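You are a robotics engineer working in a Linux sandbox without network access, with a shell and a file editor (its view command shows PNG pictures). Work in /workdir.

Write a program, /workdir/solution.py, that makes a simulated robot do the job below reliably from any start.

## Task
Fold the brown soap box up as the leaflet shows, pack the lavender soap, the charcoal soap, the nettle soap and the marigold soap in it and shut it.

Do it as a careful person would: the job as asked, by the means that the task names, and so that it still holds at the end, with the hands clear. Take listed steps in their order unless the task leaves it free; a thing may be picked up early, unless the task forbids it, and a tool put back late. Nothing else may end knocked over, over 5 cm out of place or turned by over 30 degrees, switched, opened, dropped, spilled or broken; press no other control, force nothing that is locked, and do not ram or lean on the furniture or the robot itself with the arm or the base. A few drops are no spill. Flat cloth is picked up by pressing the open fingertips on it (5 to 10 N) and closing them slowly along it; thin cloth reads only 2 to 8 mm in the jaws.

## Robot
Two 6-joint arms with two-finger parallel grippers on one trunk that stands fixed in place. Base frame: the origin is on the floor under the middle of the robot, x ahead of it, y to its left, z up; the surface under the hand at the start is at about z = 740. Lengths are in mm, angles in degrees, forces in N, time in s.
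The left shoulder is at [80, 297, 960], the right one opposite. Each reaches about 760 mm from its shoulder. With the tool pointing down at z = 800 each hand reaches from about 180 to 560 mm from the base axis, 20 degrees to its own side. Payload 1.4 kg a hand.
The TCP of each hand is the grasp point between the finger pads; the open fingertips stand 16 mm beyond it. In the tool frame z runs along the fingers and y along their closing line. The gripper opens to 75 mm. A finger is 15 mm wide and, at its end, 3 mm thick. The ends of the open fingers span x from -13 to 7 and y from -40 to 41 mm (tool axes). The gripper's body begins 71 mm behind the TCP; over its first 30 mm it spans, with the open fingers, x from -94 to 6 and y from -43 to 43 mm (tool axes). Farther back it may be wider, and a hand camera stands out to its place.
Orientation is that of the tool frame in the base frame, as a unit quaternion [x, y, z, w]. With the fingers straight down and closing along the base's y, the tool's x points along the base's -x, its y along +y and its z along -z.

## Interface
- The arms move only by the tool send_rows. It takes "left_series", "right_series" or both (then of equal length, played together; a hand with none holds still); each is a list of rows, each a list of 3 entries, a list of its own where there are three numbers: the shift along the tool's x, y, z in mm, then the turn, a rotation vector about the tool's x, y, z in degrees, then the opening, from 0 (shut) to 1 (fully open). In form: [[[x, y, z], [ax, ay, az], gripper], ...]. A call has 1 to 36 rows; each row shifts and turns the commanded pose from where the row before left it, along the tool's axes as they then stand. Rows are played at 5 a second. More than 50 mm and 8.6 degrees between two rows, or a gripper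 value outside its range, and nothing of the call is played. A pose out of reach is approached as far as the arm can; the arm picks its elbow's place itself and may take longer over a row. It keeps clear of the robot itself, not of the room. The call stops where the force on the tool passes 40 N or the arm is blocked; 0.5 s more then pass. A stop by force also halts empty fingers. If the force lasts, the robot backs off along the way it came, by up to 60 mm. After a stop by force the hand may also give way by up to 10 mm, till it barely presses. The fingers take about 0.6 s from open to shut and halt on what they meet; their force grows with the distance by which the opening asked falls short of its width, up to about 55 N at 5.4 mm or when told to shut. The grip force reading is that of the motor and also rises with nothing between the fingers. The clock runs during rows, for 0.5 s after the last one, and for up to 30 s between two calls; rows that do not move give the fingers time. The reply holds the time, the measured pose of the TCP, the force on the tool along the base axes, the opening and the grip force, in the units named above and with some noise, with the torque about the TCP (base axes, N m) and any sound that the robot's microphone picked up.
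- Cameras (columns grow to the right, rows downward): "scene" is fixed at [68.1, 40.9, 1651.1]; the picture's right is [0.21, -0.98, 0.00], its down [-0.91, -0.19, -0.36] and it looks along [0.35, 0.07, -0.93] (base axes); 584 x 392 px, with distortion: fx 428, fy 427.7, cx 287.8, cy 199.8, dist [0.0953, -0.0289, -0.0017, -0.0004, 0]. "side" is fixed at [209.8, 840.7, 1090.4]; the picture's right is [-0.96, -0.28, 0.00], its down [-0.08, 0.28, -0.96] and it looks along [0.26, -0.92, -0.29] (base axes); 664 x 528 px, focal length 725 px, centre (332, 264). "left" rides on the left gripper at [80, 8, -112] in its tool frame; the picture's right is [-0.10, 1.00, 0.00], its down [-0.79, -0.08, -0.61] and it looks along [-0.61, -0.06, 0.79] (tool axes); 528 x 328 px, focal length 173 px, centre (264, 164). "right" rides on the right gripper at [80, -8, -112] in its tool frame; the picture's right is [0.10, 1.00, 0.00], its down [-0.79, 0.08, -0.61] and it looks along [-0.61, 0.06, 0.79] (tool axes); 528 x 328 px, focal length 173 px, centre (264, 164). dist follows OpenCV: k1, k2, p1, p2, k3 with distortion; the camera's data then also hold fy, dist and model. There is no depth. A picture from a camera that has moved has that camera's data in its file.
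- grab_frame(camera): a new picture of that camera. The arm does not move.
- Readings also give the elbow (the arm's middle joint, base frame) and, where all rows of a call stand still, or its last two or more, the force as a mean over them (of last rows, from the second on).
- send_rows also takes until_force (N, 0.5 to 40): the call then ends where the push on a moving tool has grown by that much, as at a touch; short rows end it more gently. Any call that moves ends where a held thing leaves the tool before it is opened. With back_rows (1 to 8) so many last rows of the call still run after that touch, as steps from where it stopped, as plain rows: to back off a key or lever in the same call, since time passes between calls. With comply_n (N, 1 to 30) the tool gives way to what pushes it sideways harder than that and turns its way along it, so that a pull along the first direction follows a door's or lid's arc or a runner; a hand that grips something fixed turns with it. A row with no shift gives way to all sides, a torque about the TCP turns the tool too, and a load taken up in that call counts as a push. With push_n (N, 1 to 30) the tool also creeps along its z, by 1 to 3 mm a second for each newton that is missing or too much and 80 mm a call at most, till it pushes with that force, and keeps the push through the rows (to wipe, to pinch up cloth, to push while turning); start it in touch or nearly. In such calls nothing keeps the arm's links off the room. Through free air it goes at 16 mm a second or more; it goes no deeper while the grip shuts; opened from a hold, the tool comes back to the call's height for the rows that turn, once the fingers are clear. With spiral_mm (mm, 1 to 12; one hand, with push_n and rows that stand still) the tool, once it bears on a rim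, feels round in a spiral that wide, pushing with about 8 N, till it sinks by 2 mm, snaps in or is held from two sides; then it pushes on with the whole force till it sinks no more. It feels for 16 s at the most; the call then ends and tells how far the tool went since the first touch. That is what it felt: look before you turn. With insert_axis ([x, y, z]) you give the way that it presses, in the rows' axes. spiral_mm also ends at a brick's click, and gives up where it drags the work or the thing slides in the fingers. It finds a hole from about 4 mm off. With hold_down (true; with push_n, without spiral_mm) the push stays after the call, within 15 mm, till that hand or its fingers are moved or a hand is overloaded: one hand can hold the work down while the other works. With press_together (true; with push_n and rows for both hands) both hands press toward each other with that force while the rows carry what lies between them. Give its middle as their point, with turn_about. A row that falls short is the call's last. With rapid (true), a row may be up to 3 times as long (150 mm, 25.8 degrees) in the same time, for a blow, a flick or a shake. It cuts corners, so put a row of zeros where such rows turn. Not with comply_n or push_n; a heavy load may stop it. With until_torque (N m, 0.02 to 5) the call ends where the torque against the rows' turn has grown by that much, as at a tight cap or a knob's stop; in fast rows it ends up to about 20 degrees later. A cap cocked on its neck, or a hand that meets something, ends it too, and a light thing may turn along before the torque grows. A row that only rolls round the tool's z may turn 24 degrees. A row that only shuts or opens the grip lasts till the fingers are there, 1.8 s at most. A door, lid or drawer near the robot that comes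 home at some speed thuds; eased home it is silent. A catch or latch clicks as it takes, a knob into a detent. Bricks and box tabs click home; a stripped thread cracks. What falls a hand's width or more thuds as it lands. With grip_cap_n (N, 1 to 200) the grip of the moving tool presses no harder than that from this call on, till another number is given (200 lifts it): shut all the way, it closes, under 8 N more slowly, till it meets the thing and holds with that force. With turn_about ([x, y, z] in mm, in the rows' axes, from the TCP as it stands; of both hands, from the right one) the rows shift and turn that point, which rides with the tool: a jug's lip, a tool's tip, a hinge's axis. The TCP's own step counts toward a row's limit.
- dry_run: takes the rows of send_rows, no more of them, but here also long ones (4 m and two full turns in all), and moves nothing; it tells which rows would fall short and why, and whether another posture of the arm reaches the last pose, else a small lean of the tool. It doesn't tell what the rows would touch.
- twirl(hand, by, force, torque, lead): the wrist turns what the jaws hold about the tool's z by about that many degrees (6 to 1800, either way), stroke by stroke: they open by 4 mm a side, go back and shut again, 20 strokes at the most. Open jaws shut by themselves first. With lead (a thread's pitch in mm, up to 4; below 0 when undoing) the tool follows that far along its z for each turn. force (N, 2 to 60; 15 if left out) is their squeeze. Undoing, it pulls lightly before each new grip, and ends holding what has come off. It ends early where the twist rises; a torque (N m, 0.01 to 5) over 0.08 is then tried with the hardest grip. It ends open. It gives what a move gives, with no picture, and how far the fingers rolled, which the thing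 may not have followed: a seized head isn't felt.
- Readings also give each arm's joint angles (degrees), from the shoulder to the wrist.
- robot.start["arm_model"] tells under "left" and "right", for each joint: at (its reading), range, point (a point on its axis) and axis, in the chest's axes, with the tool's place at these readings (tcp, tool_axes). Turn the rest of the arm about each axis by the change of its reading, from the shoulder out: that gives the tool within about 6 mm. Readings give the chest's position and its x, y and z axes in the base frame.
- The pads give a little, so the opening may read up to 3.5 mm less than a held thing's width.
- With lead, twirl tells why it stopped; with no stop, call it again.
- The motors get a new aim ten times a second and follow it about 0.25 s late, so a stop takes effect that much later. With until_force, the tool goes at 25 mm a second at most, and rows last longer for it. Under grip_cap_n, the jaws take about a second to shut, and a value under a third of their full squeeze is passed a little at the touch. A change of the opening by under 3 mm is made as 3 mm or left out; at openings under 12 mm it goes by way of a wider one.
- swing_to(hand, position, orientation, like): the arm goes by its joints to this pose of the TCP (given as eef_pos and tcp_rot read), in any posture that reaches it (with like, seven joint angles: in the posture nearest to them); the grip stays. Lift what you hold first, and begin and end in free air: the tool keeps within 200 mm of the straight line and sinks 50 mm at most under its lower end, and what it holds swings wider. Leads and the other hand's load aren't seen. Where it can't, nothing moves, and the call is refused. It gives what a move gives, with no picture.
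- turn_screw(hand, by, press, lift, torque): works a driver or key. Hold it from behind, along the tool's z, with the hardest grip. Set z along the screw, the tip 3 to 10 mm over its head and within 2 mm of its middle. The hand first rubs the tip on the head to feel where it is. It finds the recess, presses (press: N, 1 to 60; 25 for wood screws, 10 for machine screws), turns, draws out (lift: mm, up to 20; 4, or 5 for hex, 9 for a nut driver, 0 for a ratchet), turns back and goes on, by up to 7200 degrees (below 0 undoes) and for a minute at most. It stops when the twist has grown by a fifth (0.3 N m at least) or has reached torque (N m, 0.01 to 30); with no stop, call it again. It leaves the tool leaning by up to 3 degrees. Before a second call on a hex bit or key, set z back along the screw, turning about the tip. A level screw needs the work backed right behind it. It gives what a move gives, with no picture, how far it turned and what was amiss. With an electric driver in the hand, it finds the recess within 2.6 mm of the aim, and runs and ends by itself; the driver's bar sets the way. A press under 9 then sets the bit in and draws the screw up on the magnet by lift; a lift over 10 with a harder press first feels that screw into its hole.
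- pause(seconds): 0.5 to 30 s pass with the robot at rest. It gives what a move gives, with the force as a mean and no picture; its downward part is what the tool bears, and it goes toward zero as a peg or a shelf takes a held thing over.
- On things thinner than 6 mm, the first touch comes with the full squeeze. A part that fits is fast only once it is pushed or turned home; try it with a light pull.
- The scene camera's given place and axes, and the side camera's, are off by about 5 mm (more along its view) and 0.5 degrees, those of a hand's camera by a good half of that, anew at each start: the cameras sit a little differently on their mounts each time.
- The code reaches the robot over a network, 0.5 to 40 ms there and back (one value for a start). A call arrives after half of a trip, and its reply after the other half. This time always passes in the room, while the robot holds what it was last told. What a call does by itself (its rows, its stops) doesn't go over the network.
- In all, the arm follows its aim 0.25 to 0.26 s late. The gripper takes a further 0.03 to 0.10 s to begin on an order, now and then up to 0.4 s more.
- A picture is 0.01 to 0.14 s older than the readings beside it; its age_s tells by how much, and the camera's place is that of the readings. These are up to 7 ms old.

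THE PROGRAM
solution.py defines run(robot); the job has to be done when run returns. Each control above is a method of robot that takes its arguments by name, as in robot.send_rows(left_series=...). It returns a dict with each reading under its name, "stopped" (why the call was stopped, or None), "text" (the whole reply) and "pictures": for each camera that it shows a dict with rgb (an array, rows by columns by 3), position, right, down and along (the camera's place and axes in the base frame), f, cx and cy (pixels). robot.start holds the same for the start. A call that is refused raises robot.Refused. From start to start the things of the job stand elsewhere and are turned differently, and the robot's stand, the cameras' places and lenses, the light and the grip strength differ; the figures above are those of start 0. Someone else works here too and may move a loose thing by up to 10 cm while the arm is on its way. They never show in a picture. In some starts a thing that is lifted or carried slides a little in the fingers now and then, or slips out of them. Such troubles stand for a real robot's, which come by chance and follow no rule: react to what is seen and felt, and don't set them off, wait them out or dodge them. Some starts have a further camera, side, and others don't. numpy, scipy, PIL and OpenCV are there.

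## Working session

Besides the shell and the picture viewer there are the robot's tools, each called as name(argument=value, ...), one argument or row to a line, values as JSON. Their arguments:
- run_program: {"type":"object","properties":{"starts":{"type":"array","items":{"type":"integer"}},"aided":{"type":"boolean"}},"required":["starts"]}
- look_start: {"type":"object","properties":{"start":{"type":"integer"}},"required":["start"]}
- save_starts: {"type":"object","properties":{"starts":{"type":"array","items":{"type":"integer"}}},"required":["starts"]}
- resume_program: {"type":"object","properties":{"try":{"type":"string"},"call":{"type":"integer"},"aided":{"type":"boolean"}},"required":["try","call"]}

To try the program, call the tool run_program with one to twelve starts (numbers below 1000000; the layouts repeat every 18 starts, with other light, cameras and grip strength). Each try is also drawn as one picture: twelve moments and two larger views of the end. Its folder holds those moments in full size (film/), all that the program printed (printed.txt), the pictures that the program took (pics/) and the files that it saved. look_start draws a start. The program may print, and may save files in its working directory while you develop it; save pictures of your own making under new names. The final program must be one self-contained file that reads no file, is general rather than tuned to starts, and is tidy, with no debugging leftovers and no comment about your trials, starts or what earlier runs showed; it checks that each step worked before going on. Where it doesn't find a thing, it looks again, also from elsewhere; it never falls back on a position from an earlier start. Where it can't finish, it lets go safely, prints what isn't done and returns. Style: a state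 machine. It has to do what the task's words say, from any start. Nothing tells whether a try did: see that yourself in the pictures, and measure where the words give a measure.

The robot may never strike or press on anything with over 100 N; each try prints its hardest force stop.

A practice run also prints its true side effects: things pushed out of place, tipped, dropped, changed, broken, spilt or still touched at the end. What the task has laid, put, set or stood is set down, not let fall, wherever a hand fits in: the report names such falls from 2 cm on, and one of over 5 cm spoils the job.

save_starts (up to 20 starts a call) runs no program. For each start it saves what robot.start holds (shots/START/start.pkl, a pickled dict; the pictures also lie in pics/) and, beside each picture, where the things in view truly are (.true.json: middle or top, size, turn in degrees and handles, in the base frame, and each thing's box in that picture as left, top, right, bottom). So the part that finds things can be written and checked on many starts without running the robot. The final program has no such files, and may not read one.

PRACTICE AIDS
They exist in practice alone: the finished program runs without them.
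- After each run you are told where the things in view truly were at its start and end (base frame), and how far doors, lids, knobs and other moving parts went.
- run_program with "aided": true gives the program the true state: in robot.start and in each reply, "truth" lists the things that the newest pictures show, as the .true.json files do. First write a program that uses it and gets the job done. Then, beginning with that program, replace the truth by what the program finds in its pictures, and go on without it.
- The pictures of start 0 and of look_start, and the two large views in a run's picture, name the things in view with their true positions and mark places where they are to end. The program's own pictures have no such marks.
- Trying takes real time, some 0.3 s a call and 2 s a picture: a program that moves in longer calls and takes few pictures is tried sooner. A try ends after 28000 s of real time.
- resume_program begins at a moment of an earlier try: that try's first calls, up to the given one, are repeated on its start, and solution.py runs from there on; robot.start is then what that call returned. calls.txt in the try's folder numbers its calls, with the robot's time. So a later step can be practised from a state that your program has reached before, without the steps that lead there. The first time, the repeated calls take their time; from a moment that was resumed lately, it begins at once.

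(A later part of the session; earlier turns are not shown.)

View /workdir/v/ends.png

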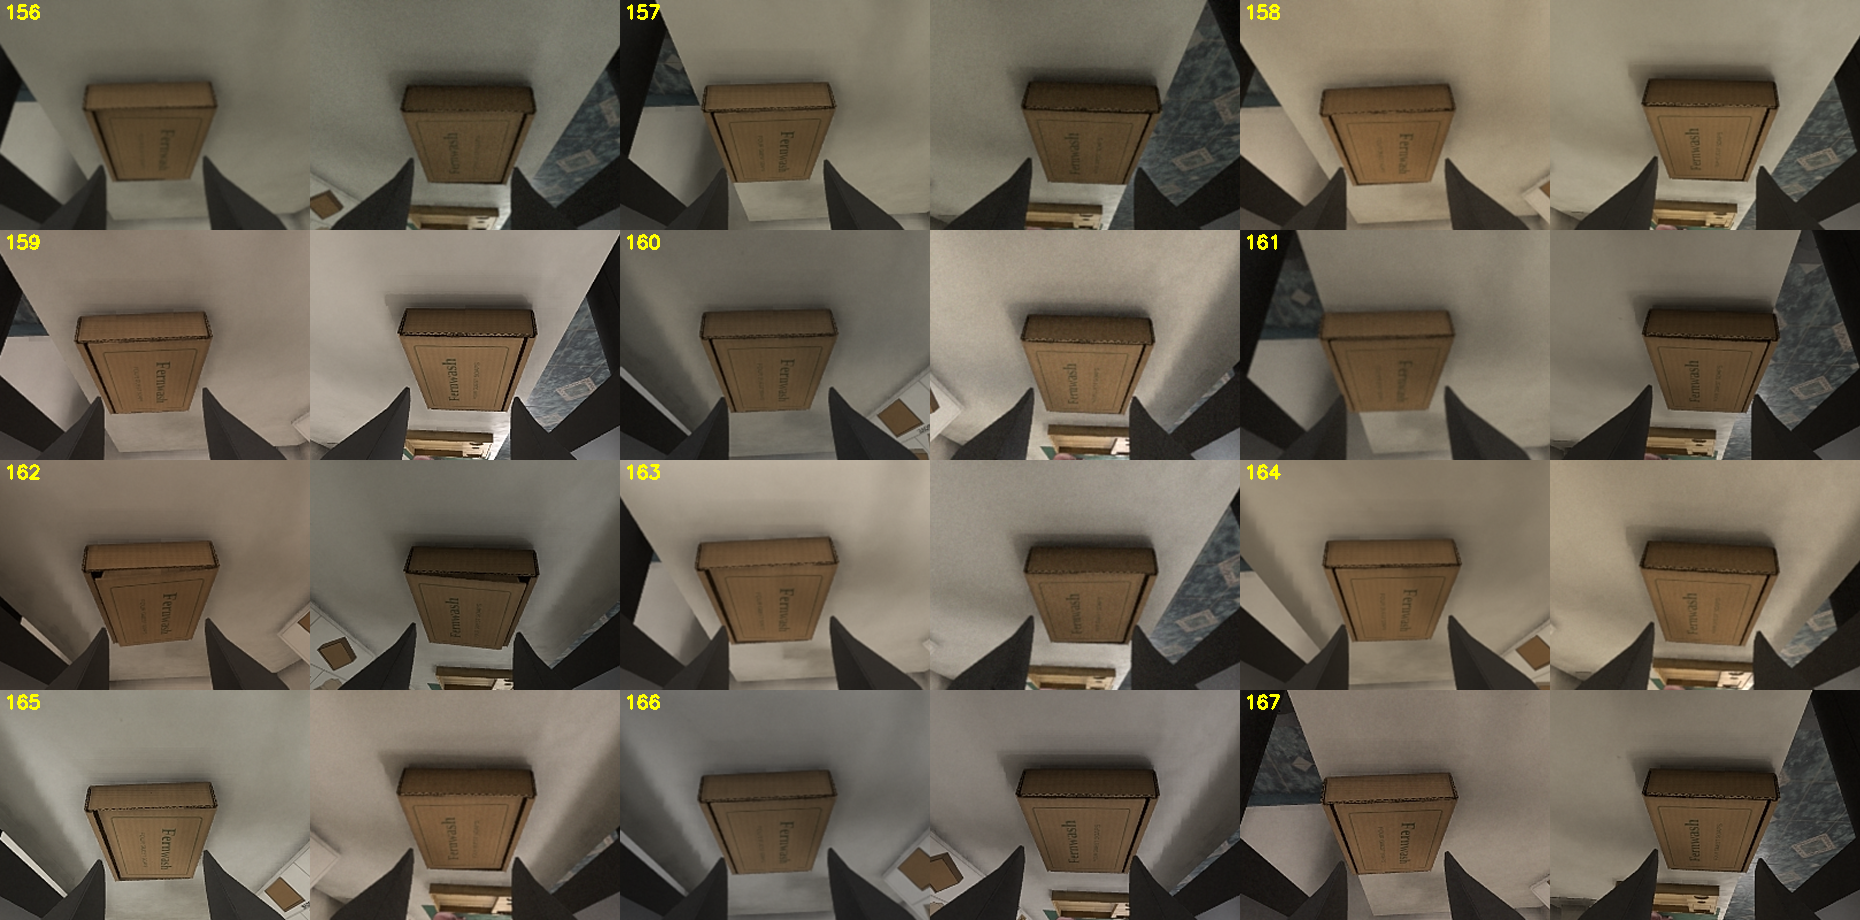

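View /workdir/runs/124_start162/film.png

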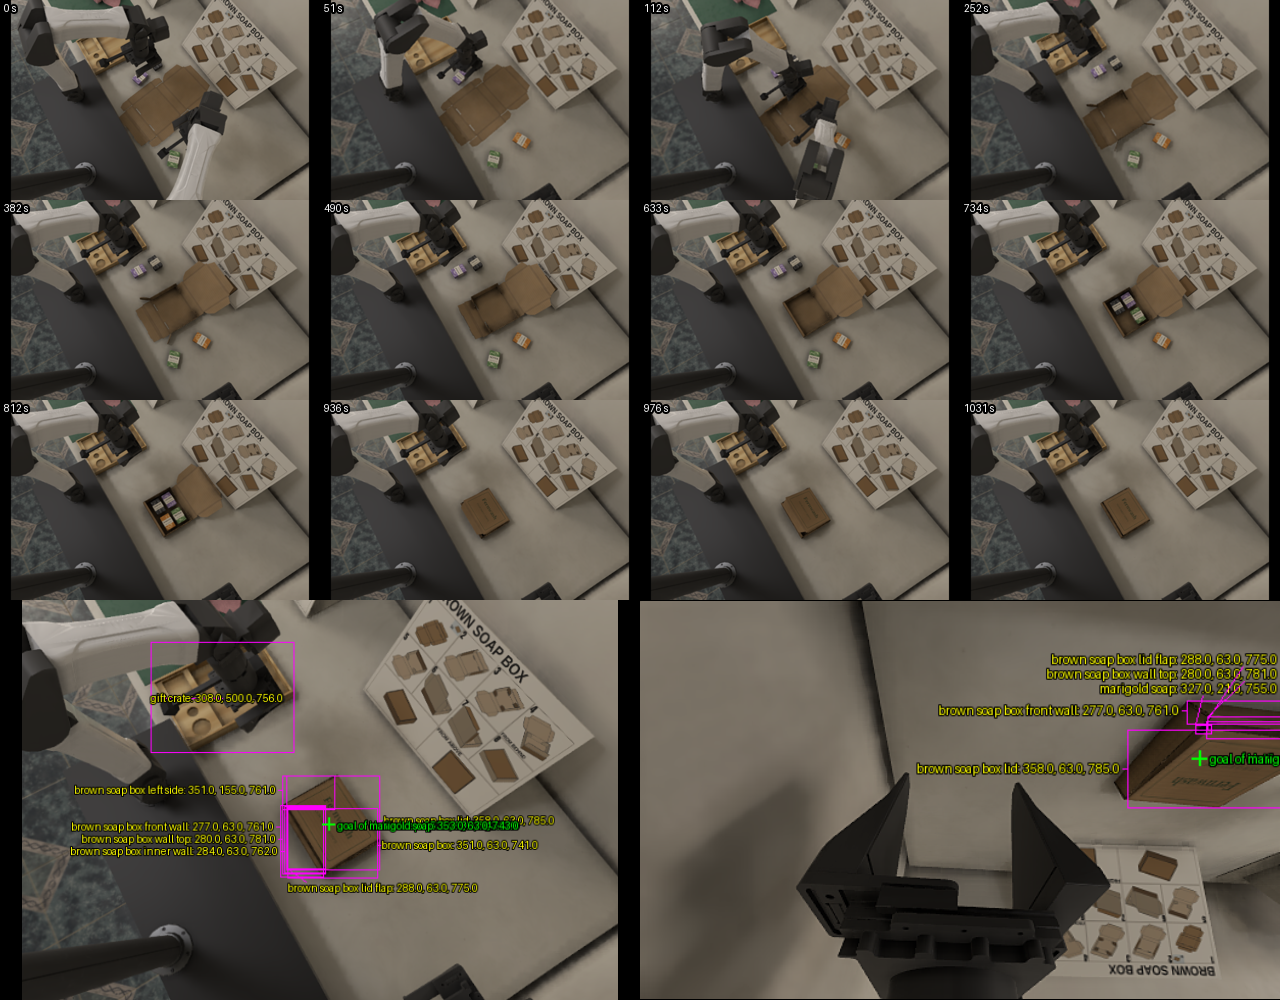

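```bash
cd /workdir; cmp solution.py runs/124_start167/solution.py && echo "same as tested"; python3 -m py_compile solution.py && grep -n "^import\|^from" solution.py
```

```text
same as tested
8:import copy
9:import re
11:import cv2
12:import numpy as np
13:from scipy.ndimage import map_coordinates
14:from scipy.optimize import least_squares
15:from scipy.spatial.transform import Rotation
```

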